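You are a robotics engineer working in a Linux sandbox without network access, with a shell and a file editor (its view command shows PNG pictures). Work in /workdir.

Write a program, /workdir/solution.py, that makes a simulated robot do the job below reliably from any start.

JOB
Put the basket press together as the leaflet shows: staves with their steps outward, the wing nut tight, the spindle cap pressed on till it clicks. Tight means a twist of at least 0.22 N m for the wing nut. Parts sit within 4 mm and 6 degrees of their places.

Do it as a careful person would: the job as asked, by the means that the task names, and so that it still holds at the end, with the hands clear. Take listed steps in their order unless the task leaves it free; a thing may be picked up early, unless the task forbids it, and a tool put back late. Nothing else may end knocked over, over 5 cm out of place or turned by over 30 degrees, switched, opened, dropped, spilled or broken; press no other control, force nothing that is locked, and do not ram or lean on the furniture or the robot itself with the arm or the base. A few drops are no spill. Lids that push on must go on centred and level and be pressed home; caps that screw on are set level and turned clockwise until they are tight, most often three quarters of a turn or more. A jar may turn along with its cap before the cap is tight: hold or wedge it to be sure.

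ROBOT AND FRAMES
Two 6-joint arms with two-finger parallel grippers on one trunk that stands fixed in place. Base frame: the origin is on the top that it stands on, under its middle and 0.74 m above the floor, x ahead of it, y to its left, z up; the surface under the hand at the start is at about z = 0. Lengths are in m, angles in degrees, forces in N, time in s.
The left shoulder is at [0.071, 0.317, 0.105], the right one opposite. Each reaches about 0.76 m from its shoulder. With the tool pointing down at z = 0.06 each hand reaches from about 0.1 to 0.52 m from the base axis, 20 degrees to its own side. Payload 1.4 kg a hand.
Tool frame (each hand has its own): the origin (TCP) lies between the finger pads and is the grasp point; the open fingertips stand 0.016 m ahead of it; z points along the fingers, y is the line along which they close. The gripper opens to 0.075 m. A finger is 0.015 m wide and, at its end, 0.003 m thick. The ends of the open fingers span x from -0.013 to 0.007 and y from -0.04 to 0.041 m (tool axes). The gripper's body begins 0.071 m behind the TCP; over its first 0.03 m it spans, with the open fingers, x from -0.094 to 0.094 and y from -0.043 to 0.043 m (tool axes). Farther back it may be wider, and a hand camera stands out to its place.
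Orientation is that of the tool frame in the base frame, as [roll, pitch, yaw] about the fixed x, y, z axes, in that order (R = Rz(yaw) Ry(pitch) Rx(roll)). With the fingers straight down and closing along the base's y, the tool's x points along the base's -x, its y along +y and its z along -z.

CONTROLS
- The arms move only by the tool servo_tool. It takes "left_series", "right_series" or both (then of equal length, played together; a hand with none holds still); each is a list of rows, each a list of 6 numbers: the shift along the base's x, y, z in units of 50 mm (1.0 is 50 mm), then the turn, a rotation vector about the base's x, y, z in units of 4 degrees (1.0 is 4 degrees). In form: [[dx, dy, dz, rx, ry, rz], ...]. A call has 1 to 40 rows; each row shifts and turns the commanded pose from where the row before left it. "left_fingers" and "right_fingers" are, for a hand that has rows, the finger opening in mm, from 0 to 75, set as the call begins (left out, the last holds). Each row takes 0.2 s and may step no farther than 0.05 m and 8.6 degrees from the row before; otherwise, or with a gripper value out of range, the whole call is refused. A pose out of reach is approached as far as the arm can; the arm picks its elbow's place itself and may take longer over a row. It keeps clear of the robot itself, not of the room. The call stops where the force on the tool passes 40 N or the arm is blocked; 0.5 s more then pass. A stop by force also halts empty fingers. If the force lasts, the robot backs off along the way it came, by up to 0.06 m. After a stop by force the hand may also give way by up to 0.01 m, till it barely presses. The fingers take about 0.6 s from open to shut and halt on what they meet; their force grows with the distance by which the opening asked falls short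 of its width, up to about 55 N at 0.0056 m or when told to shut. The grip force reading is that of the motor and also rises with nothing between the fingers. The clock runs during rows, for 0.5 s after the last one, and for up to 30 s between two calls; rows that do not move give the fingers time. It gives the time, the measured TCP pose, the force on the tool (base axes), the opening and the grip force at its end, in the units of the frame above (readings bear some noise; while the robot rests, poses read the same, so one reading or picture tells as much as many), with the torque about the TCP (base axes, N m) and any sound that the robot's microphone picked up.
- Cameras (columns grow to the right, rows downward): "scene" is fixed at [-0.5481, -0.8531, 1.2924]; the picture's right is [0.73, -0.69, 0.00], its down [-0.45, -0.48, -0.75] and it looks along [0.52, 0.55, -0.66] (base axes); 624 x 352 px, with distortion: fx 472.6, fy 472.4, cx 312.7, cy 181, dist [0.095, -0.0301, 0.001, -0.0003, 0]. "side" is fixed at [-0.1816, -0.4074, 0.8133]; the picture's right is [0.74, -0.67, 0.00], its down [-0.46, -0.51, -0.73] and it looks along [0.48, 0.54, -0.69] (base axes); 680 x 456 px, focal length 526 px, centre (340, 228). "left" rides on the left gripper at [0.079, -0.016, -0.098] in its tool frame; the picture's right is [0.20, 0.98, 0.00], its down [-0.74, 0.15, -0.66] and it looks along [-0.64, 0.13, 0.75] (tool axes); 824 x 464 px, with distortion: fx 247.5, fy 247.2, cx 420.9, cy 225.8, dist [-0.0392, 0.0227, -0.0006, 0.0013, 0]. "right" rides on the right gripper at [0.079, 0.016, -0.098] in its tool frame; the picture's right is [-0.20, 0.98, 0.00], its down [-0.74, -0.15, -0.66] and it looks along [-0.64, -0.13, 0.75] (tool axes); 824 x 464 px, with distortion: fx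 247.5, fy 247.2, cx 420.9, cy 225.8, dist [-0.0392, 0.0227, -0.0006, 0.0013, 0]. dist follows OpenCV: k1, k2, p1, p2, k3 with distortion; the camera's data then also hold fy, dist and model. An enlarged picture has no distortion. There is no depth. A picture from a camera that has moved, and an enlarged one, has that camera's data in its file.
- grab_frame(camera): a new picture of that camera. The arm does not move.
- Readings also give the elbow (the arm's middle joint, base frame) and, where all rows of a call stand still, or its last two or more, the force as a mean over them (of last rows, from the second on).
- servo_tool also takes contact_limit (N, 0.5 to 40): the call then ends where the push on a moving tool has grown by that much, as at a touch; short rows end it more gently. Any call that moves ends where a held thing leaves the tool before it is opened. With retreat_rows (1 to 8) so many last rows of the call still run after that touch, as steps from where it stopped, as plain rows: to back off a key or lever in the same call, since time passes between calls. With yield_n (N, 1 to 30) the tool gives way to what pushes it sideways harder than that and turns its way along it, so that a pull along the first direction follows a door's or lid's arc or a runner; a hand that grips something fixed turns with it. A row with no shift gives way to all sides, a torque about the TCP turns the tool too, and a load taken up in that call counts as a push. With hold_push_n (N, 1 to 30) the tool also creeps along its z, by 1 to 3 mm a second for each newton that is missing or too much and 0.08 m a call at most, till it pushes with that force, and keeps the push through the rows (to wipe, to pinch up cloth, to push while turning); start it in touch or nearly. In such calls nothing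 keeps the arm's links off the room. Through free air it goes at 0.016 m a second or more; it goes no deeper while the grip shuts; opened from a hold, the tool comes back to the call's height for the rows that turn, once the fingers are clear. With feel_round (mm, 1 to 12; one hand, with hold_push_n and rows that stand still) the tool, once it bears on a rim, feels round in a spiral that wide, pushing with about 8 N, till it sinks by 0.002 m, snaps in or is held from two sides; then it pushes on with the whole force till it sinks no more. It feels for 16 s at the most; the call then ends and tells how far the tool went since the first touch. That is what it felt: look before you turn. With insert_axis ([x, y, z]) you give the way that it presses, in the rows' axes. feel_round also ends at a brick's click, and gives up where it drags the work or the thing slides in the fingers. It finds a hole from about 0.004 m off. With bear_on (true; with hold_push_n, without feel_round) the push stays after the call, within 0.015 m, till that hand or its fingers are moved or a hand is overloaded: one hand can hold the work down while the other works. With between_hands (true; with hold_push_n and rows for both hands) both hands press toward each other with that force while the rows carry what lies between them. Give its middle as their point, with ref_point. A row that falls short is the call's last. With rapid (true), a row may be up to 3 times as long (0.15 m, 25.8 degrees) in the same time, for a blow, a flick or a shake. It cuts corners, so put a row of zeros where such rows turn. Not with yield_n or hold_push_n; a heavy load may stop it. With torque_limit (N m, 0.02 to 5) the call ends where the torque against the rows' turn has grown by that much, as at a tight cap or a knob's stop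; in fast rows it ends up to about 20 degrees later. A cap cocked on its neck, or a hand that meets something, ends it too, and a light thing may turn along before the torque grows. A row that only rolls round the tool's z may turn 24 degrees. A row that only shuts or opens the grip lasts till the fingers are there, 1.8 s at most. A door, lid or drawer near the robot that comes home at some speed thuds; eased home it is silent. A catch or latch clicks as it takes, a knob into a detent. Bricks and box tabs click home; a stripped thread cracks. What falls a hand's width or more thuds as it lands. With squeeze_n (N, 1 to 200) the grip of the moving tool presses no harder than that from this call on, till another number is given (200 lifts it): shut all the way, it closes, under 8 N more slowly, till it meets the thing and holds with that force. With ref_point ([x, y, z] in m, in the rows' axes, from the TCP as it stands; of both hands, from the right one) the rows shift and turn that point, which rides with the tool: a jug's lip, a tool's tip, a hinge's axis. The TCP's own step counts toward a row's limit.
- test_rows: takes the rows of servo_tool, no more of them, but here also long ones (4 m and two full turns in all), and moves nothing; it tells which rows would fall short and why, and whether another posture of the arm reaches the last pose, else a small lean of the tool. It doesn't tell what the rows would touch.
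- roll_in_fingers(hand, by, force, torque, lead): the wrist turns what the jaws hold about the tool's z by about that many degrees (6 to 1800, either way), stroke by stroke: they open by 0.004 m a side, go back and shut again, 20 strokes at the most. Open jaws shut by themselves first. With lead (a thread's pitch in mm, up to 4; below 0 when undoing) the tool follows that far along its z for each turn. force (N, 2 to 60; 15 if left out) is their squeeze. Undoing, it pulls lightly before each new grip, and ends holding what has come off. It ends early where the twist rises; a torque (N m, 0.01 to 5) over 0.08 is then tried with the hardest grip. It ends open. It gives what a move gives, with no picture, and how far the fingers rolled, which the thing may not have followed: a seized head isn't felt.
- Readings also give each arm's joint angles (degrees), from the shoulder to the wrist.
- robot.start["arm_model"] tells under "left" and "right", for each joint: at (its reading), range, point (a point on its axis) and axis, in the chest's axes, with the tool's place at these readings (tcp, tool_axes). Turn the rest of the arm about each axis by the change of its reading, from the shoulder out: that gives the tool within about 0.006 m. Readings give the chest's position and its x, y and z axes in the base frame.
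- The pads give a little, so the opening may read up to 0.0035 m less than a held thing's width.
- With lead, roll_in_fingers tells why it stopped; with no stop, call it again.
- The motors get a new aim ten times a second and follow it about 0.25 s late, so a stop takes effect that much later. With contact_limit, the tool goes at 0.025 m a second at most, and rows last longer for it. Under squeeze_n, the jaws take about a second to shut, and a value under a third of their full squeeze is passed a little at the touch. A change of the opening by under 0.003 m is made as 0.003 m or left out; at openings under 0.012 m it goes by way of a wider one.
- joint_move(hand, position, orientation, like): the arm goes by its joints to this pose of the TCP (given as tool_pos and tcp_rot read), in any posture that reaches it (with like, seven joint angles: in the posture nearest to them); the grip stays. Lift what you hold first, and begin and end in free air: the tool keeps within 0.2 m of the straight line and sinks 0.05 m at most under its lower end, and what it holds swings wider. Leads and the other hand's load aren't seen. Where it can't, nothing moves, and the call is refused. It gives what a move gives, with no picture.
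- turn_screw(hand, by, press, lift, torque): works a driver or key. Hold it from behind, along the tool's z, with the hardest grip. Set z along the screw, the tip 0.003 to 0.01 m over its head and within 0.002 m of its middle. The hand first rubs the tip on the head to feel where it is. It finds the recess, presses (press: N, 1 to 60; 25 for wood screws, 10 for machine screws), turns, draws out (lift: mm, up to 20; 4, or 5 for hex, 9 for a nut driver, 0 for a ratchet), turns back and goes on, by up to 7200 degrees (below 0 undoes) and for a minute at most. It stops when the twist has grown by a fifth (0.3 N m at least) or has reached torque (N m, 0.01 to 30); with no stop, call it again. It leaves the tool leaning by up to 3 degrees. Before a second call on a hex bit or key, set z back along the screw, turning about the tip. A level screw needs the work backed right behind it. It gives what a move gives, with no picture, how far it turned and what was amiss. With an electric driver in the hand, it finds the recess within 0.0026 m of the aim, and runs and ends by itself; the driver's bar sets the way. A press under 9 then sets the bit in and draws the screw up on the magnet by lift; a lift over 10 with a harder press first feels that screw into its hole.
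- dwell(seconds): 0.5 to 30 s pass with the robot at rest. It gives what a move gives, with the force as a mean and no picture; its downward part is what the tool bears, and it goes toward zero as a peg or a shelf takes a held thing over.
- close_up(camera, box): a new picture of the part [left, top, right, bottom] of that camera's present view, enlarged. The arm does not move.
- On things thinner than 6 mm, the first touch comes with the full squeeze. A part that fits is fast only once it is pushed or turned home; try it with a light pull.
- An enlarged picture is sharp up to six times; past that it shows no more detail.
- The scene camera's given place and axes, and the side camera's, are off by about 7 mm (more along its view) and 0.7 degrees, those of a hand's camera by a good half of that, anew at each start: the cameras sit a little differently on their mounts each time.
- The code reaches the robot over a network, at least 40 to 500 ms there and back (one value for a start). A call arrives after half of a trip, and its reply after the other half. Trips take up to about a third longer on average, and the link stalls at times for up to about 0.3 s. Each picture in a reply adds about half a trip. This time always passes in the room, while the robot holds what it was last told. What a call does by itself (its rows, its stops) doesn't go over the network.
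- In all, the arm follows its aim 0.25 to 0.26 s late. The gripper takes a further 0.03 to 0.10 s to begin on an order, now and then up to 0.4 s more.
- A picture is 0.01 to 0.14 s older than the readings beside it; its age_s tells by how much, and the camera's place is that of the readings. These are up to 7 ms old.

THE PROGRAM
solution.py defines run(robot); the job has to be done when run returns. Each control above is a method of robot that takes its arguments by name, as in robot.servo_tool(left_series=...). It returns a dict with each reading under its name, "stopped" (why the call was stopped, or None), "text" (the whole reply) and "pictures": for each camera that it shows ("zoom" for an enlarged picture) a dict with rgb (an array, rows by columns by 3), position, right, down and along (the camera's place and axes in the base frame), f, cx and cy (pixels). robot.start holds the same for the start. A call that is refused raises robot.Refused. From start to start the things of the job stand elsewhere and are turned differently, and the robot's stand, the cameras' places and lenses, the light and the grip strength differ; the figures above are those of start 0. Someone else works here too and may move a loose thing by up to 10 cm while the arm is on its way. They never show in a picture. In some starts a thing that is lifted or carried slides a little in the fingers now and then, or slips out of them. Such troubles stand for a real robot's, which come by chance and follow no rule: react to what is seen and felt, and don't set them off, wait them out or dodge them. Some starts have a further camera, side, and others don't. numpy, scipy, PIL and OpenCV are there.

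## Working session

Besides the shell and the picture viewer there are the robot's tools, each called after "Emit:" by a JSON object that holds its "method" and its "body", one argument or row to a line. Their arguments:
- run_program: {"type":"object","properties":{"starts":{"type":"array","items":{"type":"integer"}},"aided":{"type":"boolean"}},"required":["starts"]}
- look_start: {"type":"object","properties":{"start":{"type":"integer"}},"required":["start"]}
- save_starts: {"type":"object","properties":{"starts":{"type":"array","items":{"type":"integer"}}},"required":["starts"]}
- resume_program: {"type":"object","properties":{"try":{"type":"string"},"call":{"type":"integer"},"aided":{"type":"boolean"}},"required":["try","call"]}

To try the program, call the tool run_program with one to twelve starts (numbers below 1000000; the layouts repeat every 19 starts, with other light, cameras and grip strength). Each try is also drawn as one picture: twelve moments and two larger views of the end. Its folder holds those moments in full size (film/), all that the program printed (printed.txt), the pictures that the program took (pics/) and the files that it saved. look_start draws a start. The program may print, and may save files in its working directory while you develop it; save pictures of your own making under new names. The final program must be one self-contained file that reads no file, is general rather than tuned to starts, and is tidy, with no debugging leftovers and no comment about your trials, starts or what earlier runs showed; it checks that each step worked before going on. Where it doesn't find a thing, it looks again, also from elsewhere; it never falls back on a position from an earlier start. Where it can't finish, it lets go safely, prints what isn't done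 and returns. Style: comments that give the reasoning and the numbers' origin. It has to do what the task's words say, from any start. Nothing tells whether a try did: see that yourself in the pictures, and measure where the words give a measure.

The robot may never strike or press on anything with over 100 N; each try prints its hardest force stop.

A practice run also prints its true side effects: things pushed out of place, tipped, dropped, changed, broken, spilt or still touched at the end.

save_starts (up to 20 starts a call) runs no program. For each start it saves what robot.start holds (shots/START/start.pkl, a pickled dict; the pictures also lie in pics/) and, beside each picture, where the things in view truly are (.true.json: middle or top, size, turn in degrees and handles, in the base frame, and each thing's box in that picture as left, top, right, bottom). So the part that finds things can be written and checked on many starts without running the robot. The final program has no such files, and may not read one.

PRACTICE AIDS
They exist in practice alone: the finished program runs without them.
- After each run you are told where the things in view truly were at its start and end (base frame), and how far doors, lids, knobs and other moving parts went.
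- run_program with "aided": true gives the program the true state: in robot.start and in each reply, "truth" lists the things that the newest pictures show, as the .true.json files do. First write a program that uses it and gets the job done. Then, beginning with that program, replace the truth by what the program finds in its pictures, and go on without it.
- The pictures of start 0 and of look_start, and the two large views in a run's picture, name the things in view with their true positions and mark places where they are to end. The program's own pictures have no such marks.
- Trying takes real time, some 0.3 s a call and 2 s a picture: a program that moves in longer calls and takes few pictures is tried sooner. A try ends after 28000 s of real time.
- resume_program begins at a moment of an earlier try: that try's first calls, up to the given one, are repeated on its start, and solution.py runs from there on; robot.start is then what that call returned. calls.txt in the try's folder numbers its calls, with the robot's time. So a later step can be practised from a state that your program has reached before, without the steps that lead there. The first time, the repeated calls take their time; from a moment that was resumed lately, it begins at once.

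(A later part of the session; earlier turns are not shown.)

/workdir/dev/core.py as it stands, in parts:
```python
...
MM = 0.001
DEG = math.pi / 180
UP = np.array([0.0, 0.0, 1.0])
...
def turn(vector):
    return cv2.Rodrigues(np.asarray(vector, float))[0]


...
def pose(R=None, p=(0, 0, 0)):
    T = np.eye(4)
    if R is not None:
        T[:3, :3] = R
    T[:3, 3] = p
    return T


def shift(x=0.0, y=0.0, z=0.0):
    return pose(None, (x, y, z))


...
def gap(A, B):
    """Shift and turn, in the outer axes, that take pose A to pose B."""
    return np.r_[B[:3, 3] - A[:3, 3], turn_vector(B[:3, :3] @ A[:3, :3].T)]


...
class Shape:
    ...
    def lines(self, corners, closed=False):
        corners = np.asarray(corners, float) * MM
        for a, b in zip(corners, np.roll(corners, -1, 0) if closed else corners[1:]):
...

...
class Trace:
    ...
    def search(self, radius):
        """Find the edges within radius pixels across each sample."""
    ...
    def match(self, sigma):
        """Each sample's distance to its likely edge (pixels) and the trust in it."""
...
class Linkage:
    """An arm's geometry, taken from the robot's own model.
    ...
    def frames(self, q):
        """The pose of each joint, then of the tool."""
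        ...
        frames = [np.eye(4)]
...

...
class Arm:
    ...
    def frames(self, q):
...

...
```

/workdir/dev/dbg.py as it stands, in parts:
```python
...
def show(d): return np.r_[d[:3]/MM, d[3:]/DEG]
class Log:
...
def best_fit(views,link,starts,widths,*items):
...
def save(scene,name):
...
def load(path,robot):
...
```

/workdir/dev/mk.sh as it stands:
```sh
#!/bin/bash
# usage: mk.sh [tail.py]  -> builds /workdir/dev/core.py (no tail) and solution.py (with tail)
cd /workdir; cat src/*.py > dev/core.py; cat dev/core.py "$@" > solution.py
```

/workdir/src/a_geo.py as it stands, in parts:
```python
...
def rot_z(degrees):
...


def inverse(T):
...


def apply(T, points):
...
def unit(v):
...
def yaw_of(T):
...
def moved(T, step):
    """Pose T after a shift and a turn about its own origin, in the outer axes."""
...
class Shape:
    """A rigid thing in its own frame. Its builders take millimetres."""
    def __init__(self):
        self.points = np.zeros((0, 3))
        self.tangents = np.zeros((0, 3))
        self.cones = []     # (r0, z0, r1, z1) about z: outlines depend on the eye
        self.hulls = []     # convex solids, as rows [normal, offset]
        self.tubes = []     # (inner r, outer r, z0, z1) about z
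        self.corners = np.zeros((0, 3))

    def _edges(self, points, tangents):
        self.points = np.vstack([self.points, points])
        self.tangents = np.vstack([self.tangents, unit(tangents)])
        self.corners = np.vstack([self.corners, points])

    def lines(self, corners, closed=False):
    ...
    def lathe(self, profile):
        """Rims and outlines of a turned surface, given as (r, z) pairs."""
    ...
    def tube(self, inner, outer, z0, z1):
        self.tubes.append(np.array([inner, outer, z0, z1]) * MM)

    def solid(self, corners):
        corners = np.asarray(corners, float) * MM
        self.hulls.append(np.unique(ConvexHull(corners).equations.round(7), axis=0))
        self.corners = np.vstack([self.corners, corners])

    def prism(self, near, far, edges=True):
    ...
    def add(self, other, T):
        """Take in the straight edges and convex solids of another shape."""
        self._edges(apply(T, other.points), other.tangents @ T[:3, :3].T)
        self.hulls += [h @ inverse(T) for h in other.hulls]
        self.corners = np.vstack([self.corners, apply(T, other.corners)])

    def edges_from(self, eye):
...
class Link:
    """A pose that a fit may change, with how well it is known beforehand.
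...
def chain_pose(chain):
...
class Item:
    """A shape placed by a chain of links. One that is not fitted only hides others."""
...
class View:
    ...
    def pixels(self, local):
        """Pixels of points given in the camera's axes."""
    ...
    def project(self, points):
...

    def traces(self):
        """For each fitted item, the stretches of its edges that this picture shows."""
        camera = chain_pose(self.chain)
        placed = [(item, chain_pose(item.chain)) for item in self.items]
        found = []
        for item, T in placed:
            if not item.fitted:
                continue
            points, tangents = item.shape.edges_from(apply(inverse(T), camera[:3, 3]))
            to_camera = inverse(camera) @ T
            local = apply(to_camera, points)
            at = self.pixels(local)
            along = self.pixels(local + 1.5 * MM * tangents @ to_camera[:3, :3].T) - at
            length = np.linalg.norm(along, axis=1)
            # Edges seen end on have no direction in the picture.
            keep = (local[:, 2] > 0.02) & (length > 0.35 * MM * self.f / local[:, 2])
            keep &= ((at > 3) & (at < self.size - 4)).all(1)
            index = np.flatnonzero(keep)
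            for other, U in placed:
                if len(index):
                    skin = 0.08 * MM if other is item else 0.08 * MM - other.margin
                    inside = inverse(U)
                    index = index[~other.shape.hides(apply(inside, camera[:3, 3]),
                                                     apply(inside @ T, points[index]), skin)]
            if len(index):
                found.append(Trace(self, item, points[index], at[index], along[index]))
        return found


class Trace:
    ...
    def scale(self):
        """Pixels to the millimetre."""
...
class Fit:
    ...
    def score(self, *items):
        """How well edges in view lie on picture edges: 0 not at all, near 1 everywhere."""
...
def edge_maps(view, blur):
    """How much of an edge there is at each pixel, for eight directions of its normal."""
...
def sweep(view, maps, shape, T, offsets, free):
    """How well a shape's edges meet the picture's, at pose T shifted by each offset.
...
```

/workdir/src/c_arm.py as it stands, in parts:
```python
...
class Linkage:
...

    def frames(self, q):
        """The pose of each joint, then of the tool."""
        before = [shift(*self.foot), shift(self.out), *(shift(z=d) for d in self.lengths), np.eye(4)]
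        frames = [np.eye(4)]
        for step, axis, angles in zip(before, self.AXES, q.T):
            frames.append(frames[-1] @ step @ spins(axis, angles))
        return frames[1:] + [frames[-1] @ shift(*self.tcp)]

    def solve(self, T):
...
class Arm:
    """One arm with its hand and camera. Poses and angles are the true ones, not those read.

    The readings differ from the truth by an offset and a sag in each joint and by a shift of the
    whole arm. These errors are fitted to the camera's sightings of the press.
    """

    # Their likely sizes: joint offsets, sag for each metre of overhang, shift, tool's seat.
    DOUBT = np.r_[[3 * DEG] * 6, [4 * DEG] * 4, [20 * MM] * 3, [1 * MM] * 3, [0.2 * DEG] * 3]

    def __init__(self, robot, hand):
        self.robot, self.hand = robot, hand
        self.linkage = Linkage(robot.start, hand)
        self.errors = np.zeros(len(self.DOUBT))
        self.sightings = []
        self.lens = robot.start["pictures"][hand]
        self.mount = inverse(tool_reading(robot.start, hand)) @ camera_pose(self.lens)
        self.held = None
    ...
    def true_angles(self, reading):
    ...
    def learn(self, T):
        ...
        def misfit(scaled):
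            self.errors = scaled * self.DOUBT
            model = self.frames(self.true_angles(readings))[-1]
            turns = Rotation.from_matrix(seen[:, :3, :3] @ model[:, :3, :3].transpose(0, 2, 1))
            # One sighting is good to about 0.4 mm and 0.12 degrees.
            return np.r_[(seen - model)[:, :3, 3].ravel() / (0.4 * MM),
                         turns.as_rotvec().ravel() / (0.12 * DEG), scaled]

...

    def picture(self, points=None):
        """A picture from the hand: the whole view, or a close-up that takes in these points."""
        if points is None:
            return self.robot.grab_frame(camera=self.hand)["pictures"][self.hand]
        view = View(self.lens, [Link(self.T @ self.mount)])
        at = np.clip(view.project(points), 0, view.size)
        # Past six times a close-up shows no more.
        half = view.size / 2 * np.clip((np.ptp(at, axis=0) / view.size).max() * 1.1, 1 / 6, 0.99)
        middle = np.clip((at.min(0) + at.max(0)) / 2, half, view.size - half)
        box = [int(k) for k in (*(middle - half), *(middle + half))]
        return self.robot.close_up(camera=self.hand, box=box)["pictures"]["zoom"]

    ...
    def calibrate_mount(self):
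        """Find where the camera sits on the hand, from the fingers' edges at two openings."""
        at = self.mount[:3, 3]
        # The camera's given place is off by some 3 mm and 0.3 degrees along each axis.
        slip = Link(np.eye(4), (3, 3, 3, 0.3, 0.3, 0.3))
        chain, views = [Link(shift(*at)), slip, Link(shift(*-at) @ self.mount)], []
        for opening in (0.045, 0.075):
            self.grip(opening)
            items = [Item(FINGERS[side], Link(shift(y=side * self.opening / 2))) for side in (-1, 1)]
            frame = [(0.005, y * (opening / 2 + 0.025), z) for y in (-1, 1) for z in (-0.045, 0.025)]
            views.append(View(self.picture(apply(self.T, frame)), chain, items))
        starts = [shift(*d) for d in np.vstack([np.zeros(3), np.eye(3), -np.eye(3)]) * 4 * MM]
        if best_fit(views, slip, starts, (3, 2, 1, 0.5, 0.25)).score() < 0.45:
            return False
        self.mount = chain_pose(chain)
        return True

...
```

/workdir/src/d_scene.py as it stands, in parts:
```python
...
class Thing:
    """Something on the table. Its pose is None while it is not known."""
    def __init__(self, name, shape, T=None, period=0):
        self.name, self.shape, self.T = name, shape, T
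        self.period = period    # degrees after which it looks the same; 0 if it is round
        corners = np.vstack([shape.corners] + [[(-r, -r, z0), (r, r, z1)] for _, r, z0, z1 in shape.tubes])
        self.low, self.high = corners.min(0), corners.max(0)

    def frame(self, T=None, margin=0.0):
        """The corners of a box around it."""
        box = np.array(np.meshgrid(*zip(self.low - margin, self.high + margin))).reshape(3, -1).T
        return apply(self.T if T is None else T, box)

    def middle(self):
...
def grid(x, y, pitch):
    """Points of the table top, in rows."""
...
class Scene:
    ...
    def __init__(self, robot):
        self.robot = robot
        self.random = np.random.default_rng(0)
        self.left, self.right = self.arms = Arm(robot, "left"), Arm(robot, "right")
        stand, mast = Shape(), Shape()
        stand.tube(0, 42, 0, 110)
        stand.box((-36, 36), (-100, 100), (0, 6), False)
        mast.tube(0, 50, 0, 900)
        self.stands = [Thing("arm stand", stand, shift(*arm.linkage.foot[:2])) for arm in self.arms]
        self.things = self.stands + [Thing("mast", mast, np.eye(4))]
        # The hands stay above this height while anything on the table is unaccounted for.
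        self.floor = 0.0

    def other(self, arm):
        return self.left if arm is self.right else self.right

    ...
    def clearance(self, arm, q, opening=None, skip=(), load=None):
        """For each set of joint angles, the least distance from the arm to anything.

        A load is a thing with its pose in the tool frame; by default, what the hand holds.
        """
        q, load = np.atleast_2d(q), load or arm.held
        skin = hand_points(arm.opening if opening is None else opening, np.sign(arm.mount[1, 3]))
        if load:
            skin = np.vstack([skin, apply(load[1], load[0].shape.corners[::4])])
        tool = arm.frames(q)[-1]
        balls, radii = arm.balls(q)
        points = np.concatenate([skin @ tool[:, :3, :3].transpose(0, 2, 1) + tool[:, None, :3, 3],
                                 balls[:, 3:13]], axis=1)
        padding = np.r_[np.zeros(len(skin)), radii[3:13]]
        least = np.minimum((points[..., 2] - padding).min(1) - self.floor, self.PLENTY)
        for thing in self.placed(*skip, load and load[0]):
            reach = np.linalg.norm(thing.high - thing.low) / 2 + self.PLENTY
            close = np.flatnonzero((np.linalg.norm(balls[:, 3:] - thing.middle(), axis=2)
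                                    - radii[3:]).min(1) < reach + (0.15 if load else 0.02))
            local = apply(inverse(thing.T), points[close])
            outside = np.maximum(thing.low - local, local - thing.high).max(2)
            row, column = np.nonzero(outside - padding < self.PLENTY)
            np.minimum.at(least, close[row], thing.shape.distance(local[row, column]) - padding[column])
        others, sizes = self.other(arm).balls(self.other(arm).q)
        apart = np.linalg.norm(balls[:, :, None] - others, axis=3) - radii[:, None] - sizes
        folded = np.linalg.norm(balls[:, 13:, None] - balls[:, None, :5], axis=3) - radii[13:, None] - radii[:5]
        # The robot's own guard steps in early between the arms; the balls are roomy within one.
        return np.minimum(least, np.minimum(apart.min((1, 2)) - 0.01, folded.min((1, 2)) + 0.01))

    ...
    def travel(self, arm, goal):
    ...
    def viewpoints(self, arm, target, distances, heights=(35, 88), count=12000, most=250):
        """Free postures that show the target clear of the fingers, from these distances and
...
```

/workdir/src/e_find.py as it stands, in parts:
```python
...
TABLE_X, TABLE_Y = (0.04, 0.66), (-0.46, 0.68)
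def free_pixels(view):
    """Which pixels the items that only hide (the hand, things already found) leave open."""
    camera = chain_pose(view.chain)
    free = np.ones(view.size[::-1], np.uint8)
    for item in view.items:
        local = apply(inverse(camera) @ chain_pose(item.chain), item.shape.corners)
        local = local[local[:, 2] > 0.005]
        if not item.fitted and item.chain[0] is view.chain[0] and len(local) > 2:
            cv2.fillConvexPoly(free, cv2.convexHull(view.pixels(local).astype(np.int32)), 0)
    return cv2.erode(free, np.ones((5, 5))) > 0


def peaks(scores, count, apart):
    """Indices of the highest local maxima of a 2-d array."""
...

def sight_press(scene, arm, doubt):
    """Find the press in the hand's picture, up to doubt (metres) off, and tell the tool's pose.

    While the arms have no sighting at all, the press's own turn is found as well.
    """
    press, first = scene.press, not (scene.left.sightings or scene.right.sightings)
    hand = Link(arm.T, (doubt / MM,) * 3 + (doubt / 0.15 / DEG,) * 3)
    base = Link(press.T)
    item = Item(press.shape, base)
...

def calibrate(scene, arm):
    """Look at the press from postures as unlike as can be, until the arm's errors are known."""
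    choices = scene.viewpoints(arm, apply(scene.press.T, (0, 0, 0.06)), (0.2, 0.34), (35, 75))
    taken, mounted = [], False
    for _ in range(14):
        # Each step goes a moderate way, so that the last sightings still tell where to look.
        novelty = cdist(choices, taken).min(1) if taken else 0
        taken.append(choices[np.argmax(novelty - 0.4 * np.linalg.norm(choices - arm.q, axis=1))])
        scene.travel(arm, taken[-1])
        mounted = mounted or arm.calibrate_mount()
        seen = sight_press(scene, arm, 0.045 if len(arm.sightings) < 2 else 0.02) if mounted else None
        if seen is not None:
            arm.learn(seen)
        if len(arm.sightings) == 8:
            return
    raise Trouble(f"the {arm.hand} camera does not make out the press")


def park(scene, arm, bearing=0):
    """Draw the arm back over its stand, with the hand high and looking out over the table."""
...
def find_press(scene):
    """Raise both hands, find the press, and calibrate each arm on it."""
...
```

```bash
cd /workdir; cat > dev/t3.py <<'EOF'
from core import *
import pickle
np.set_printoptions(precision=2,suppress=True,linewidth=190)
D=pickle.load(open('/workdir/runs/010_start0/D.pkl','rb'));st=pickle.load(open('/workdir/shots/0/start.pkl','rb'))
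for h in('left','right'):
    L=Linkage(st,h);d=[x for x in D if x[0]==h];R=np.array([x[1] for x in d]);S=np.array([x[2] for x in d])
    dirs=np.sign(np.array([x[6]-x[3] for x in d]))*np.array([[1-x[4]] for x in d])
    def mom(q):
        F=L.frames(q);out=np.zeros((len(q),6))
        ms=[(1,(F[1][:,:3,3]+F[2][:,:3,3])/2,1.2),(2,(F[2][:,:3,3]+F[3][:,:3,3])/2,.9),(3,F[4][:,:3,3],.45),(4,F[5][:,:3,3],.4),(5,(F[6]@shift(-.025,0,-.09))[:,:3,3],.7)]
        for j in range(6):
            for k,c,m in ms:
                if k>=j: out[:,j]+=m*9.8*(np.cross(UP,c-F[j][:,:3,3])*F[j][:,:3,L.AXES[j]]).sum(1)
        return out
    M=mom(R)
    blocks=dict(off=6,base=3,baserot=3,tool=6,sag=6,sgn=6,dirs=6,gain=6,sin=12,lens=3)
    def fit(use,pr=False):
        n=sum(blocks[u] for u in use)
        def res(x):
            P={k:np.zeros(v) for k,v in blocks.items()};i=0
            for u in use:P[u]=x[i:i+blocks[u]];i+=blocks[u]
            q=R+DEG*(P['off']+P['sag']*M+P['sgn']*np.tanh(M/.03)+P['dirs']*dirs+P['gain']*R+P['sin'][:6]*np.sin(R)+P['sin'][6:]*np.cos(R))
            l0=list(L.lengths);L.lengths=list(np.array(l0)+P['lens']*MM)
            T=shift(*L.foot)@pose(turn(P['baserot']*DEG),P['base']*MM)@shift(*-L.foot)@L.frames(q)[-1]@pose(turn(P['tool'][3:]*DEG),P['tool'][:3]*MM);L.lengths=l0
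            r=np.array([gap(a,b) for a,b in zip(T,S)])/([MM]*3+[DEG]*3);res.P=P;res.r=r
            return np.r_[(r*[1,1,1,3,3,3]).ravel(),x*.03]
        o=least_squares(res,np.zeros(n));res(o.x)
        print(h,use[3:],np.sqrt((res.r**2).mean(0)))
        if pr:
            for u in use:print('   ',u,res.P[u])
    b=['off','base','tool']
    fit(b)
    for u in('sag','baserot','sgn','dirs','gain','sin','lens'): fit(b+[u])
    fit(b+['sag','baserot'],1);fit(b+['sag','sgn'],1);fit(b+['sag','gain'],1);fit(b+['sag','dirs','sgn'],1)
EOF
python dev/t3.py
```

```text
left [] [0.37 0.5  0.55 0.14 0.13 0.14]
left ['sag'] [0.35 0.5  0.55 0.13 0.13 0.14]
left ['baserot'] [0.38 0.45 0.27 0.12 0.12 0.13]
left ['sgn'] [0.34 0.49 0.57 0.13 0.12 0.14]
left ['dirs'] [0.34 0.37 0.52 0.13 0.13 0.11]
left ['gain'] [0.35 0.51 0.54 0.13 0.13 0.13]
left ['sin'] [0.31 0.47 0.56 0.12 0.11 0.13]
left ['lens'] [0.36 0.5  0.55 0.14 0.13 0.14]
left ['sag', 'baserot'] [0.37 0.45 0.24 0.09 0.11 0.13]
    off [ 2.11 -0.11 -0.36 -3.78 -1.03 -0.29]
    base [-17.88 -13.49   1.75]
    tool [ 1.13 -0.07 -2.03 -0.35  0.05 -0.24]
    sag [-0.    0.06  0.07  0.15  0.52  0.62]
    baserot [ 0.24 -0.37  2.11]
left ['sag', 'sgn'] [0.33 0.5  0.55 0.12 0.11 0.14]
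    off [  4.34 -13.29  -0.17  -3.67  -1.2   -0.25]
    base [-18.48 -14.92   0.76]
    tool [ 1.14 -0.33 -2.86 -0.38  0.07  0.  ]
    sag [-0.    0.02  0.03  0.09 -0.31  0.38]
    sgn [-0.   13.18 -0.17 -0.02  0.09  0.02]
left ['sag', 'gain'] [0.34 0.51 0.53 0.13 0.13 0.13]
    off [ 4.36  1.15 -1.6  -2.96 -1.18 -0.25]
    base [-18.52 -14.88  -0.54]
    tool [ 1.13 -0.33 -2.49 -0.38  0.06 -0.  ]
    sag [-0.   -0.21  0.19 -0.14 -0.3   0.23]
    gain [ 0.05  1.61  0.02 -0.18 -0.19 -0.06]
left ['sag', 'dirs', 'sgn'] [0.3  0.31 0.5  0.11 0.11 0.09]
    off [  4.31 -11.82  -0.79  -3.42  -1.25  -0.28]
    base [-18.87 -14.7   -0.33]
    tool [ 1.06 -0.38 -2.81 -0.35  0.07  0.01]
    sag [-0.    0.    0.21 -0.07 -0.67  0.55]
    dirs [-0.15 -0.   -0.13 -0.11 -0.03 -0.04]
    sgn [-0.   11.91 -0.79 -0.01  0.19 -0.04]
right [] [0.84 0.74 0.91 0.15 0.16 0.2 ]
right ['sag'] [0.79 0.63 0.88 0.14 0.13 0.16]
right ['baserot'] [0.75 0.63 0.42 0.12 0.11 0.14]
right ['sgn'] [0.85 0.75 0.93 0.13 0.14 0.16]
right ['dirs'] [0.55 0.49 0.76 0.15 0.14 0.2 ]
right ['gain'] [0.87 0.63 0.9  0.13 0.12 0.16]
right ['sin'] [0.85 0.61 0.81 0.13 0.13 0.14]
right ['lens'] [0.8  0.69 0.89 0.15 0.17 0.2 ]
right ['sag', 'baserot'] [0.71 0.52 0.41 0.13 0.09 0.11]
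    off [ 2.03 -0.21 -0.28  3.84 -1.62 -2.68]
    base [61.06 -6.95 -4.42]
    tool [ 0.65 -1.26  1.45 -0.08  0.33 -1.71]
    sag [0.   0.04 0.05 0.43 0.99 0.37]
    baserot [-0.51 -0.47  2.03]
right ['sag', 'sgn'] [0.79 0.62 0.88 0.14 0.13 0.16]
    off [ 3.97 -0.08 -0.19  1.98 -1.27 -2.84]
    base [58.47 -5.13 -4.88]
    tool [ 0.98 -1.06  1.67 -0.08  0.35 -2.02]
    sag [-0.    0.05  0.07  0.4   0.98 -0.62]
    sgn [ 0.   -0.08 -0.19  1.98  0.04  0.13]
right ['sag', 'gain'] [0.79 0.61 0.87 0.13 0.13 0.16]
    off [ 4.13  0.25 -0.85  4.28 -1.28 -2.84]
    base [58.26 -5.53 -5.3 ]
    tool [ 0.93 -1.07  1.52 -0.07  0.34 -2.02]
    sag [ 0.   -0.    0.11  0.26  1.27  0.56]
    gain [-0.16  0.3   0.01 -0.08 -0.03 -0.01]
right ['sag', 'dirs', 'sgn'] [0.53 0.38 0.69 0.12 0.11 0.15]
    off [ 3.95 -0.03 -0.41  2.05 -1.27 -2.9 ]
    base [58.31 -5.52 -5.19]
    tool [ 0.97 -1.22  0.9  -0.03  0.32 -1.96]
    sag [ 0.    0.07  0.12  0.21  0.74 -2.  ]
    dirs [-0.24 -0.17 -0.07 -0.07 -0.2  -0.06]
    sgn [ 0.   -0.03 -0.41  2.05  0.06  0.26]
```

```bash
cd /workdir/src; python - <<'EOF'
import re
def sub(f,a,b,n=1):
    s=open(f).read(); assert a in s,(f,a); open(f,'w').write(s.replace(a,b) if n==0 else s.replace(a,b,n))
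# shapes keep the corners of each solid
sub('a_geo.py','''        self.corners = np.zeros((0, 3))

    def _edges(self, points, tangents):
        self.points = np.vstack([self.points, points])
        self.tangents = np.vstack([self.tangents, unit(tangents)])
        self.corners = np.vstack([self.corners, points])
''','''        self.blocks = []    # corners around each of these solids

    def _edges(self, points, tangents):
        self.points = np.vstack([self.points, points])
        self.tangents = np.vstack([self.tangents, unit(tangents)])
''')
sub('a_geo.py','''        self.tubes.append(np.array([inner, outer, z0, z1]) * MM)
''','''        self.tubes.append(np.array([inner, outer, z0, z1]) * MM)
        self.blocks.append(np.array([(outer * math.cos(a), outer * math.sin(a), z) for z in (z0, z1)
                                     for a in np.arange(16) * math.pi / 8]) * MM)
''')
sub('a_geo.py','''        self.corners = np.vstack([self.corners, corners])
''','''        self.blocks.append(corners)
''')
sub('a_geo.py','''        self.corners = np.vstack([self.corners, apply(T, other.corners)])
''','''        self.blocks += [apply(T, block) for block in other.blocks]
''')
# arm model with a tilted base
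sub('c_arm.py','''    The readings differ from the truth by an offset and a sag in each joint and by a shift of the
    whole arm. These''','''    The readings differ from the truth by an offset and a sag in each joint and by how the whole
    arm stands. These''')
sub('c_arm.py','''    # Their likely sizes: joint offsets, sag for each metre of overhang, shift, tool's seat.
    DOUBT = np.r_[[3 * DEG] * 6, [4 * DEG] * 4, [20 * MM] * 3, [1 * MM] * 3, [0.2 * DEG] * 3]
''','''    # Their likely sizes: joint offsets, sag for each metre of overhang, then a shift and a turn
    # of the whole arm, and of the tool on its wrist.
    DOUBT = np.r_[np.array([3, 0.7, 0.7, 3, 3, 3, 2, 2, 4, 6]) * DEG,
                  np.array([30, 30, 10]) * MM, np.array([0.5, 0.5, 0.01]) * DEG,
                  np.array([1, 1, 2]) * MM, np.array([0.3, 0.3, 0.1]) * DEG]
''')
sub('c_arm.py','''    def frames(self, q):
        frames = [shift(*self.errors[10:13]) @ F for F in self.linkage.frames(np.atleast_2d(q))]
        return frames[:6] + [frames[6] @ moved(np.eye(4), self.errors[13:])]

    def solve(self, T):
        seat = inverse(moved(np.eye(4), self.errors[13:]))
        return self.linkage.solve(shift(*-self.errors[10:13]) @ np.reshape(T, (-1, 4, 4)) @ seat)
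''','''    def ends(self):
        """What the errors add before the first joint and after the last."""
        foot = shift(*self.linkage.foot)
        return moved(foot, self.errors[10:16]) @ inverse(foot), moved(np.eye(4), self.errors[16:])

    def frames(self, q):
        before, after = self.ends()
        frames = [before @ F for F in self.linkage.frames(np.atleast_2d(q))]
        return frames[:6] + [frames[6] @ after]

    def solve(self, T):
        before, after = self.ends()
        return self.linkage.solve(inverse(before) @ np.reshape(T, (-1, 4, 4)) @ inverse(after))
''')
sub('c_arm.py','''            # One sighting is good to about 0.4 mm and 0.12 degrees.
            return np.r_[(seen - model)[:, :3, 3].ravel() / (0.4 * MM),''','''            # Play in the gears leaves each sighting some 0.5 mm and 0.12 degrees off.
            return np.r_[(seen - model)[:, :3, 3].ravel() / (0.5 * MM),''')
sub('c_arm.py','''    def picture(self, points=None):
        """A picture from the hand: the whole view, or a close-up that takes in these points."""''','''    def picture(self, points=None, margin=8 * MM):
        """A picture from the hand: the whole view, or a close-up that takes in these points."""''')
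sub('c_arm.py','''        at = np.clip(view.project(points), 0, view.size)
''','''        around = np.vstack([np.eye(3), -np.eye(3)]) * margin
        at = np.clip(view.project((np.asarray(points)[:, None] + around).reshape(-1, 3)), 0, view.size)
''')
sub('c_arm.py',"(np.ptp(at, axis=0) / view.size).max() * 1.1, 1 / 6","(np.ptp(at, axis=0) / view.size).max(), 1 / 6")
sub('c_arm.py','''(opening / 2 + 0.025), z) for y in (-1, 1) for z in (-0.045, 0.025)]''','''(opening / 2 + 0.02), z) for y in (-1, 1) for z in (-0.04, 0.02)]''')
sub('d_scene.py','''        corners = np.vstack([shape.corners] + [[(-r, -r, z0), (r, r, z1)] for _, r, z0, z1 in shape.tubes])
        self.low, self.high = corners.min(0), corners.max(0)

    def frame(self, T=None, margin=0.0):
        """The corners of a box around it."""
        box = np.array(np.meshgrid(*zip(self.low - margin, self.high + margin))).reshape(3, -1).T
        return apply(self.T if T is None else T, box)
''','''        self.corners = np.vstack(shape.blocks)
        self.low, self.high = self.corners.min(0), self.corners.max(0)

    def outline(self, T=None):
        return apply(self.T if T is None else T, self.corners)
''')
sub('d_scene.py',"load[0].shape.corners[::4]","load[0].shape.points[::4]")
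sub('d_scene.py','''        self.stands = [Thing("arm stand", stand, shift(*arm.linkage.foot[:2])) for arm in self.arms]
        self.things = self.stands + [Thing("mast", mast, np.eye(4))]
''','''        self.fixtures = [Thing("arm stand", stand), Thing("arm stand", stand), Thing("mast", mast)]
        self.things = list(self.fixtures)
        self.place_fixtures()
''')
sub('d_scene.py','''    def other(self, arm):''','''    def place_fixtures(self):
        """The arms' stands and the camera mast between them go where the arms' models say."""
        left, right = (arm.frames(arm.q)[0][0, :3, 3] * (1, 1, 0) for arm in self.arms)
        facing = rot_z(math.atan2(right[0] - left[0], left[1] - right[1]) / DEG)
        places = [left, right, (left + right) / 2 - (self.left.linkage.foot[0], 0, 0)]
        for fixture, place in zip(self.fixtures, places):
            fixture.T = shift(*place) @ facing

    def other(self, arm):''')
sub('e_find.py','''    """Which pixels the items that only hide (the hand, things already found) leave open."""
    camera = chain_pose(view.chain)
    free = np.ones(view.size[::-1], np.uint8)
    for item in view.items:
        local = apply(inverse(camera) @ chain_pose(item.chain), item.shape.corners)
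        local = local[local[:, 2] > 0.005]
        if not item.fitted and item.chain[0] is view.chain[0] and len(local) > 2:
            cv2.fillConvexPoly(free, cv2.convexHull(view.pixels(local).astype(np.int32)), 0)
    return cv2.erode(free, np.ones((5, 5))) > 0
''','''    """Which pixels show none of the view's other items: the hand, and things already found."""
    camera = chain_pose(view.chain)
    free = np.ones(view.size[::-1], np.uint8)
    for item in view.items:
        for block in () if item.fitted else item.shape.blocks:
            local = apply(inverse(camera) @ chain_pose(item.chain), block)
            local = local[local[:, 2] > 0.005]
            if len(local) > 2:
                cv2.fillConvexPoly(free, cv2.convexHull(view.pixels(local).astype(np.int32)), 0)
    return cv2.erode(free, np.ones((5, 5))) > 0
''')
s=open('e_find.py').read()
a=s.index('def sight_press');b=s.index('def calibrate(')
s=s[:a]+'''def best_turn(view, item, period, widths=(2, 1, 0.5, 0.25)):
    """Fit an item whose place is about right, trying all its turns about its own z."""
    link, yaws = item.chain[-1], np.arange(0, period, 1.5)
    T, everywhere = chain_pose(item.chain), np.ones(view.size[::-1], bool)
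    maps = edge_maps(view, 0.8 * view.scale(T[:3, 3]))
    scores = np.array([sweep(view, maps, item.shape, T @ rot_z(yaw), np.zeros((1, 3)), everywhere)
                       for yaw in yaws])
    starts = [link.T @ rot_z(yaws[i]) for i, _ in peaks(scores, period // 40, 5)]
    return best_fit([view], link, starts, widths)


def sight_press(scene, arm, doubt):
    """Find the press in the hand's picture, up to doubt (metres) off, and tell the tool's pose."""
    press = scene.press
    hand = Link(arm.T, (doubt / MM,) * 3 + (doubt / 0.15 / DEG,) * 3)
    item = Item(press.shape, Link(press.T))
    view = scene.view(arm, arm.picture(press.outline(), doubt), hand, [item], [press, scene.beyond])
    if not arm.sightings:
        # The sockets would mislead until the turn is known, so rim and spindle come first.
        item.shape = Shape()
        item.shape.lathe([(90, 35.2), (90, 50), (85.8, 50)])
        item.shape.cones, item.shape.tubes = press.shape.cones, press.shape.tubes
    middle = apply(press.T, (0, 0, 0.05))
    offsets = grid((-doubt, doubt), (-doubt, doubt), 1.5 * MM)
    scores = sweep(view, edge_maps(view, 1.5 * view.scale(middle)), item.shape, press.T,
                   offsets.reshape(-1, 3), free_pixels(view)).reshape(offsets.shape[:2])
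    # An unknown lean of the hand shows as a turn of the picture about the line of sight.
    sight = unit(middle - (arm.T @ arm.mount)[:3, 3])
    twists = [shift(*middle) @ pose(turn(sight * a * DEG)) @ shift(*-middle)
              for a in ((0,) if len(arm.sightings) > 2 else (-4, 0, 4))]
    starts = [shift(*-offsets[i, j]) @ twist @ arm.T for i, j in peaks(scores, 2, 5) for twist in twists]
    fit = best_fit([view], hand, starts, (5, 3, 2, 1, 0.5, 0.3))
    if not arm.sightings:
        item.shape = press.shape
        fit = best_turn(view, item, 360)
    # True fits score 0.55 to 0.7, false ones under 0.4.
    if fit.score() < 0.46 or fit.seen() < 1000:
        return None
    seen = chain_pose(item.chain)
    if not (scene.left.sightings or scene.right.sightings):
        # The first sighting says where the press stands, taking the fingers' reading for true.
        press.T = shift(*(arm.T - hand.T)[:2, 3]) @ seen
    return press.T @ inverse(seen) @ hand.T


'''+s[b:]
s=s.replace('''        calibrate(scene, arm)
''','''        calibrate(scene, arm)
        scene.place_fixtures()
''')
open('e_find.py','w').write(s)
sub('a_geo.py','''    def traces(self):''','''    def scale(self, point):
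        """Pixels to the millimetre at this point."""
        return self.f * MM / apply(inverse(chain_pose(self.chain)), point)[2]

    def traces(self):''')
EOF
cat > ../dev/e8.py <<'EOF'
def run(robot):
    global LOG
    LOG=robot=Log(robot);t0=time.time()
    scene=Scene(robot);find_press(scene)
    for arm in scene.arms:
        R,S=map(np.array,zip(*arm.sightings));M=arm.frames(arm.true_angles(R))[-1]
        print(arm.hand,'rms',np.sqrt(np.mean([show(gap(a,b))**2 for a,b in zip(M,S)],0)),'err',arm.errors[:6]/DEG)
    print('press',scene.press.T[:3,3]/MM,yaw_of(scene.press.T),'time',LOG.t,time.time()-t0)
    save(scene,'cal');V=[]
    spots=grid(TABLE_X,TABLE_Y,.03).reshape(-1,3);unseen=np.ones(len(spots))
    for k in range(9):
        best=None
        for arm in scene.arms:
            tg=spots[scene.random.choice(len(spots),6,p=unseen/unseen.sum())]
            q=np.vstack([scene.viewpoints(arm,t,(.24,.42),(40,88),4000,40) for t in tg])
            if not len(q): continue
            C=arm.frames(q)[-1]@arm.mount;l=np.einsum('nmi,nij->nmj',spots-C[:,None,:3,3],C[:,:3,:3])
            x,y=l[...,0]/l[...,2],l[...,1]/l[...,2]
            sees=(l[...,2]>0)&(y>-.85)&(y<-.28)&(abs(x)<1.3)&(np.linalg.norm(l,axis=2)<.48)
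            gain=sees@unseen;i=gain.argmax()
            if best is None or gain[i]>best[0]: best=(gain[i],arm,q[i],sees[i])
        g,arm,q,sees=best;scene.travel(arm,q);unseen[sees]*=.1;print(k,arm.hand,round(g),np.degrees(q).round(),(unseen>.5).mean().round(2))
        V.append((arm.hand,arm.reading,arm.picture(),scene.other(arm).reading))
        park(scene,arm,10*np.sign(arm.linkage.foot[1]))
    pickle.dump((V,robot.start),open('V.pkl','wb'))
EOF
cd ..; dev/mk.sh dev/dbg.py dev/e8.py
```

```text
(no output)
```

Emit:
{"method": "run_program", "body": {
  "starts": [7,11,12],
  "aided": true
}}

```text
start 7: the program crashed; ended at 100 s after 40 calls; force stops 0; side effects: none; picture: runs/011_start7/film.png
truly, at the start (base frame, m): drain plate middle [0.139, -0.143, 0.011], turned -100.0 degrees; beech stave middle [0.337, 0.455, 0.053], turned 89.0 degrees; beech stave middle [0.337, 0.393, 0.053], turned 89.0 degrees; beech stave middle [0.335, 0.331, 0.053], turned 89.0 degrees; beech stave middle [0.334, 0.269, 0.053], turned 89.0 degrees; beech stave middle [0.415, 0.454, 0.053], turned -91.0 degrees; beech stave middle [0.413, 0.392, 0.053], turned -91.0 degrees; beech stave middle [0.412, 0.33, 0.053], turned -91.0 degrees; beech stave middle [0.411, 0.268, 0.053], turned -91.0 degrees; wide hoop middle [0.24, 0.003, 0.007], turned -94.0 degrees; narrow hoop middle [0.412, -0.01, 0.007], turned -101.0 degrees; press plate middle [0.357, -0.239, 0.044], turned -92.0 degrees; thrust collar middle [0.122, 0.225, 0.005], turned -50.0 degrees; wing nut middle [0.152, 0.293, 0.013], turned -92.0 degrees; spindle cap middle [0.375, 0.528, 0.011], turned -52.0 degrees; tea light middle [0.41, -0.59, 0.028], turned 114.0 degrees
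truly, at the end (base frame, m): drain plate middle [0.139, -0.143, 0.011], turned -100.0 degrees; beech stave middle [0.337, 0.455, 0.053], turned 89.0 degrees; beech stave middle [0.337, 0.393, 0.053], turned 89.0 degrees; beech stave middle [0.335, 0.331, 0.053], turned 89.0 degrees; beech stave middle [0.334, 0.269, 0.053], turned 89.0 degrees; beech stave middle [0.415, 0.454, 0.053], turned -91.0 degrees; beech stave middle [0.413, 0.392, 0.053], turned -91.0 degrees; beech stave middle [0.412, 0.33, 0.053], turned -91.0 degrees; beech stave middle [0.411, 0.268, 0.053], turned -91.0 degrees; wide hoop middle [0.24, 0.003, 0.007], turned -94.0 degrees; narrow hoop middle [0.412, -0.01, 0.007], turned -101.0 degrees; press plate middle [0.357, -0.239, 0.044], turned -92.0 degrees; thrust collar middle [0.122, 0.225, 0.005], turned -50.0 degrees; wing nut middle [0.152, 0.293, 0.013], turned -92.0 degrees; spindle cap middle [0.375, 0.528, 0.011], turned -52.0 degrees; stave holder middle [0.374, 0.362, 0.01], turned -91.0 degrees
  [39] text: right hand out of reach, approached as far as the arm can: row 18 (row 18: the arm would meet the robot's body; short by 0.036 m and 7.0 degrees)
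Traceback (most recent call last):
  File "solution.py", line 1295, in run
    scene=Scene(robot);find_press(scene)
                       ~~~~~~~~~~^^^^^^^
  File "solution.py", line 1240, in find_press
    calibrate(scene, arm)
    ~~~~~~~~~^^^^^^^^^^^^
  File "solution.py", line 1200, in calibrate
    seen = sight_press(scene, arm, 0.045 if len(arm.sightings) < 2 else 0.02) if mounted else None
           ~~~~~~~~~~~^^^^^^^^^^^^^^^^^^^^^^^^^^^^^^^^^^^^^^^^^^^^^^^^^^^^^^^
  File "solution.py", line 1176, in sight_press
    fit = best_fit([view], hand, starts, (5, 3, 2, 1, 0.5, 0.3))
  File "solution.py", line 1272, in best_fit
    f=_best(views,link,starts,widths,*items)
  File "solution.py", line 460, in best_fit
    k.T = after[k]
          ^^^^^
UnboundLocalError: cannot access local variable 'after' where it is not associated with a value

start 11: the program crashed; ended at 136 s after 50 calls; force stops 0; side effects: none; picture: runs/011_start11/film.png
truly, at the start (base frame, m): drain plate middle [0.193, -0.228, 0.011], turned -101.0 degrees; beech stave middle [0.399, 0.476, 0.053], turned 93.0 degrees; beech stave middle [0.402, 0.414, 0.053], turned 93.0 degrees; beech stave middle [0.405, 0.352, 0.053], turned 93.0 degrees; beech stave middle [0.408, 0.29, 0.053], turned 93.0 degrees; beech stave middle [0.476, 0.48, 0.053], turned -87.0 degrees; beech stave middle [0.478, 0.418, 0.053], turned -87.0 degrees; beech stave middle [0.481, 0.356, 0.053], turned -87.0 degrees; beech stave middle [0.484, 0.294, 0.053], turned -87.0 degrees; wide hoop middle [0.206, 0.0, 0.007], turned -111.0 degrees; narrow hoop middle [0.413, 0.001, 0.007], turned -82.0 degrees; press plate middle [0.405, -0.236, 0.044], turned -112.0 degrees; thrust collar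 middle [0.157, 0.258, 0.005], turned -110.0 degrees; wing nut middle [0.172, 0.408, 0.013], turned -108.0 degrees; spindle cap middle [0.244, 0.437, 0.011], turned -100.0 degrees; tea light middle [0.41, -0.59, 0.028], turned 114.0 degrees
truly, at the end (base frame, m): drain plate middle [0.193, -0.228, 0.011], turned -101.0 degrees; beech stave middle [0.399, 0.476, 0.053], turned 93.0 degrees; beech stave middle [0.402, 0.414, 0.053], turned 93.0 degrees; beech stave middle [0.405, 0.352, 0.053], turned 93.0 degrees; beech stave middle [0.408, 0.29, 0.053], turned 93.0 degrees; beech stave middle [0.476, 0.48, 0.053], turned -87.0 degrees; beech stave middle [0.478, 0.418, 0.053], turned -87.0 degrees; beech stave middle [0.481, 0.356, 0.053], turned -87.0 degrees; beech stave middle [0.484, 0.294, 0.053], turned -87.0 degrees; wide hoop middle [0.206, 0.0, 0.007], turned -111.0 degrees; narrow hoop middle [0.413, 0.001, 0.007], turned -82.0 degrees; press plate middle [0.405, -0.236, 0.044], turned -112.0 degrees; thrust collar middle [0.157, 0.258, 0.005], turned -110.0 degrees; wing nut middle [0.172, 0.408, 0.013], turned -108.0 degrees; spindle cap middle [0.244, 0.437, 0.011], turned -100.0 degrees; stave holder middle [0.442, 0.385, 0.01], turned -87.0 degrees
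Traceback (most recent call last):
  File "solution.py", line 1295, in run
    scene=Scene(robot);find_press(scene)
                       ~~~~~~~~~~^^^^^^^
  File "solution.py", line 1240, in find_press
    calibrate(scene, arm)
    ~~~~~~~~~^^^^^^^^^^^^
  File "solution.py", line 1198, in calibrate
    scene.travel(arm, taken[-1])
    ~~~~~~~~~~~~^^^^^^^^^^^^^^^^
  File "solution.py", line 1075, in travel
    stopped = arm.glide(self.route(arm, goal))
                        ~~~~~~~~~~^^^^^^^^^^^
  File "solution.py", line 1072, in route
    raise Trouble(f"the {arm.hand} arm finds no free way")
<run_path>.Trouble: the right arm finds no free way

start 12: the program ran to its end; ended at 219 s after 85 calls; force stops 0; side effects: none; picture: runs/011_start12/film.png
truly, at the start (base frame, m): drain plate middle [0.267, -0.242, 0.011], turned -86.0 degrees; beech stave middle [0.438, 0.485, 0.053], turned 64.0 degrees; beech stave middle [0.411, 0.429, 0.053], turned 64.0 degrees; beech stave middle [0.385, 0.373, 0.053], turned 64.0 degrees; beech stave middle [0.358, 0.317, 0.053], turned 64.0 degrees; beech stave middle [0.507, 0.452, 0.053], turned -116.0 degrees; beech stave middle [0.48, 0.396, 0.053], turned -116.0 degrees; beech stave middle [0.454, 0.34, 0.053], turned -116.0 degrees; beech stave middle [0.427, 0.284, 0.053], turned -116.0 degrees; wide hoop middle [0.165, 0.032, 0.007], turned -90.0 degrees; narrow hoop middle [0.427, -0.026, 0.007], turned -109.0 degrees; press plate middle [0.469, -0.23, 0.044], turned -88.0 degrees; thrust collar middle [0.149, 0.192, 0.005], turned -74.0 degrees; wing nut middle [0.211, 0.441, 0.013], turned -97.0 degrees; spindle cap middle [0.246, 0.537, 0.011], turned -81.0 degrees; tea light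 middle [0.41, -0.59, 0.028], turned 114.0 degrees
truly, at the end (base frame, m): drain plate middle [0.267, -0.242, 0.011], turned -86.0 degrees; beech stave middle [0.438, 0.485, 0.053], turned 64.0 degrees; beech stave middle [0.411, 0.429, 0.053], turned 64.0 degrees; beech stave middle [0.385, 0.373, 0.053], turned 64.0 degrees; beech stave middle [0.358, 0.317, 0.053], turned 64.0 degrees; beech stave middle [0.507, 0.452, 0.053], turned -116.0 degrees; beech stave middle [0.48, 0.396, 0.053], turned -116.0 degrees; beech stave middle [0.454, 0.34, 0.053], turned -116.0 degrees; beech stave middle [0.427, 0.284, 0.053], turned -116.0 degrees; wide hoop middle [0.165, 0.032, 0.007], turned -90.0 degrees; narrow hoop middle [0.427, -0.026, 0.007], turned -109.0 degrees; press plate middle [0.469, -0.23, 0.044], turned -88.0 degrees; thrust collar middle [0.149, 0.192, 0.005], turned -74.0 degrees; wing nut middle [0.211, 0.441, 0.013], turned -97.0 degrees; spindle cap middle [0.246, 0.537, 0.011], turned -81.0 degrees; stave holder middle [0.433, 0.385, 0.01], turned -116.0 degrees
left rms [0.67 0.49 0.57 0.11 0.23 0.22] err [-9.2  -0.25 -0.47  5.08 -0.73 -1.57]
right rms [0.72 0.58 0.23 0.1  0.09 0.1 ] err [-8.83  0.52 -0.37 -1.63  0.88  0.01]
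press [360.33 135.5    0.  ] -9.000000000000014 time 144.3 115.78110313415527
saved cal 58
0 right 135 [ 19.   3.  79.  74. -20. -44.] 0.84
1 left 135 [-19. -11.  95.  65. -21. -17.] 0.67
2 left 111 [-61.  39.  21.  95.  12.  46.] 0.54
3 right 78 [-6.  6. 75. 97. 17. 84.] 0.44
4 left 86 [-40. -18.  91.  92. -29. -53.] 0.35
5 left 70 [ 20. -18. 102.  83. -25. 108.] 0.26
6 right 57 [ 57.   6.  65.  79. -26. -76.] 0.19
7 right 38 [ 28. -35. 119.  93.  32. -71.] 0.15
8 left 38 [-32. -10.  85.  98.  37.  55.] 0.11
```

View /workdir/runs/011_start7/film.png

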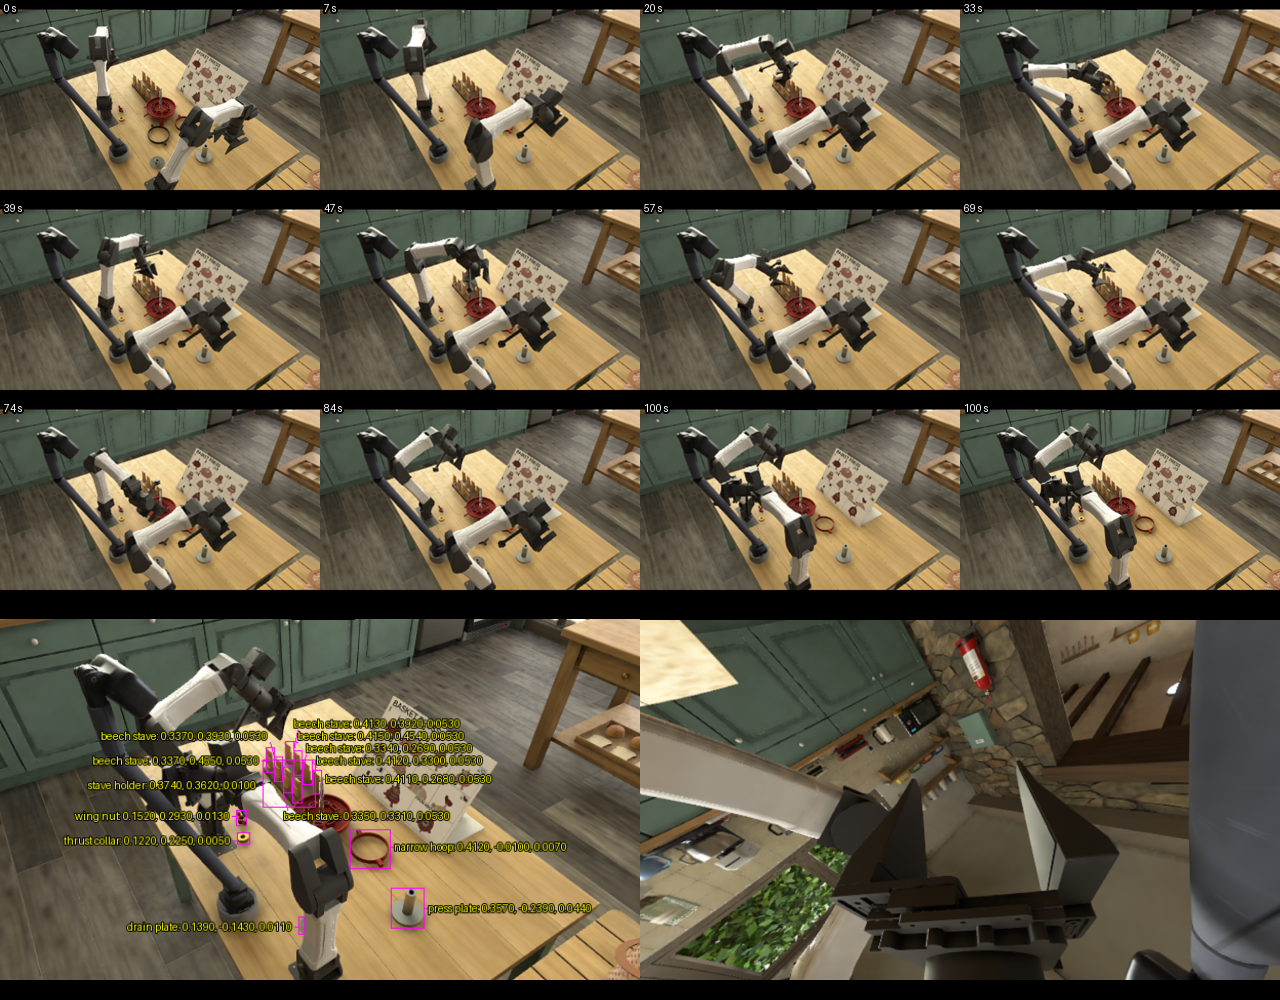

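```bash
cd /workdir; cat > dev/off.py <<'EOF'
import sys,pickle,glob,os,time
sys.path.insert(0,'/workdir/dev')
import core
from core import *
np.set_printoptions(precision=2,suppress=True,linewidth=170)
def show(d): return np.r_[d[:3]/MM,d[3:]/DEG]
class Fake: pass
def load(path,robot=None):
    robot=robot or Fake()
    class U(pickle.Unpickler):
        def persistent_load(s,k): return robot if k=='robot' else getattr(core,k[4:])
    return U(open(path,'rb')).load()
def draw(view):
    im=view.picture['rgb'][:,:,::-1].copy()
    for t in view.traces():
        t.search(4); t.match(max(.8,.3*t.scale()))
        for u,s in zip(t.at,t.support): cv2.circle(im,tuple(int(x) for x in u*16),12,(0,255,0) if s>.2 else(255,0,255),-1,cv2.LINE_AA,4)
    return im
def mont(ims,cols,sc=1,path='/workdir/pics/m.png'):
    ims=[cv2.resize(i,None,fx=sc,fy=sc,interpolation=cv2.INTER_AREA) for i in ims]
    H=max(i.shape[0] for i in ims);W=max(i.shape[1] for i in ims);rows=(len(ims)+cols-1)//cols
    M=np.zeros((H*rows,W*cols,3),np.uint8)
    for k,i in enumerate(ims):M[k//cols*H:k//cols*H+i.shape[0],k%cols*W:k%cols*W+i.shape[1]]=i
    cv2.imwrite(path,M)
EOF
cat > dev/t4.py <<'EOF'
from off import *
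from tools import dimfit
sc=load(glob.glob('/workdir/runs/011_start12/state*')[0]);V,st=pickle.load(open('/workdir/runs/011_start12/V.pkl','rb'))
W=sc.press.T@shift(-.35,-.15)
def leaf(w=210,lean=20,L=282,z0=0):
    s=Shape();x=L*math.sin(lean*DEG);z=L*math.cos(lean*DEG)
    s.lines([(0,-w,z0),(0,w,z0),(x,w,z),(x,-w,z)],True);return s
ims=[]
for h,r,p,o in V:
    a=getattr(sc,h);a.reading=r;a.opening=.075
    v=sc.view(a,p,None,[Item(leaf(),Link(W@shift(.545,.13)))],[sc.beyond]);im=draw(v);im[~free_pixels(v)]//=2;ims.append(im)
mont(ims,3,.75)
EOF
python dev/t4.py
```

```text
(no output)
```

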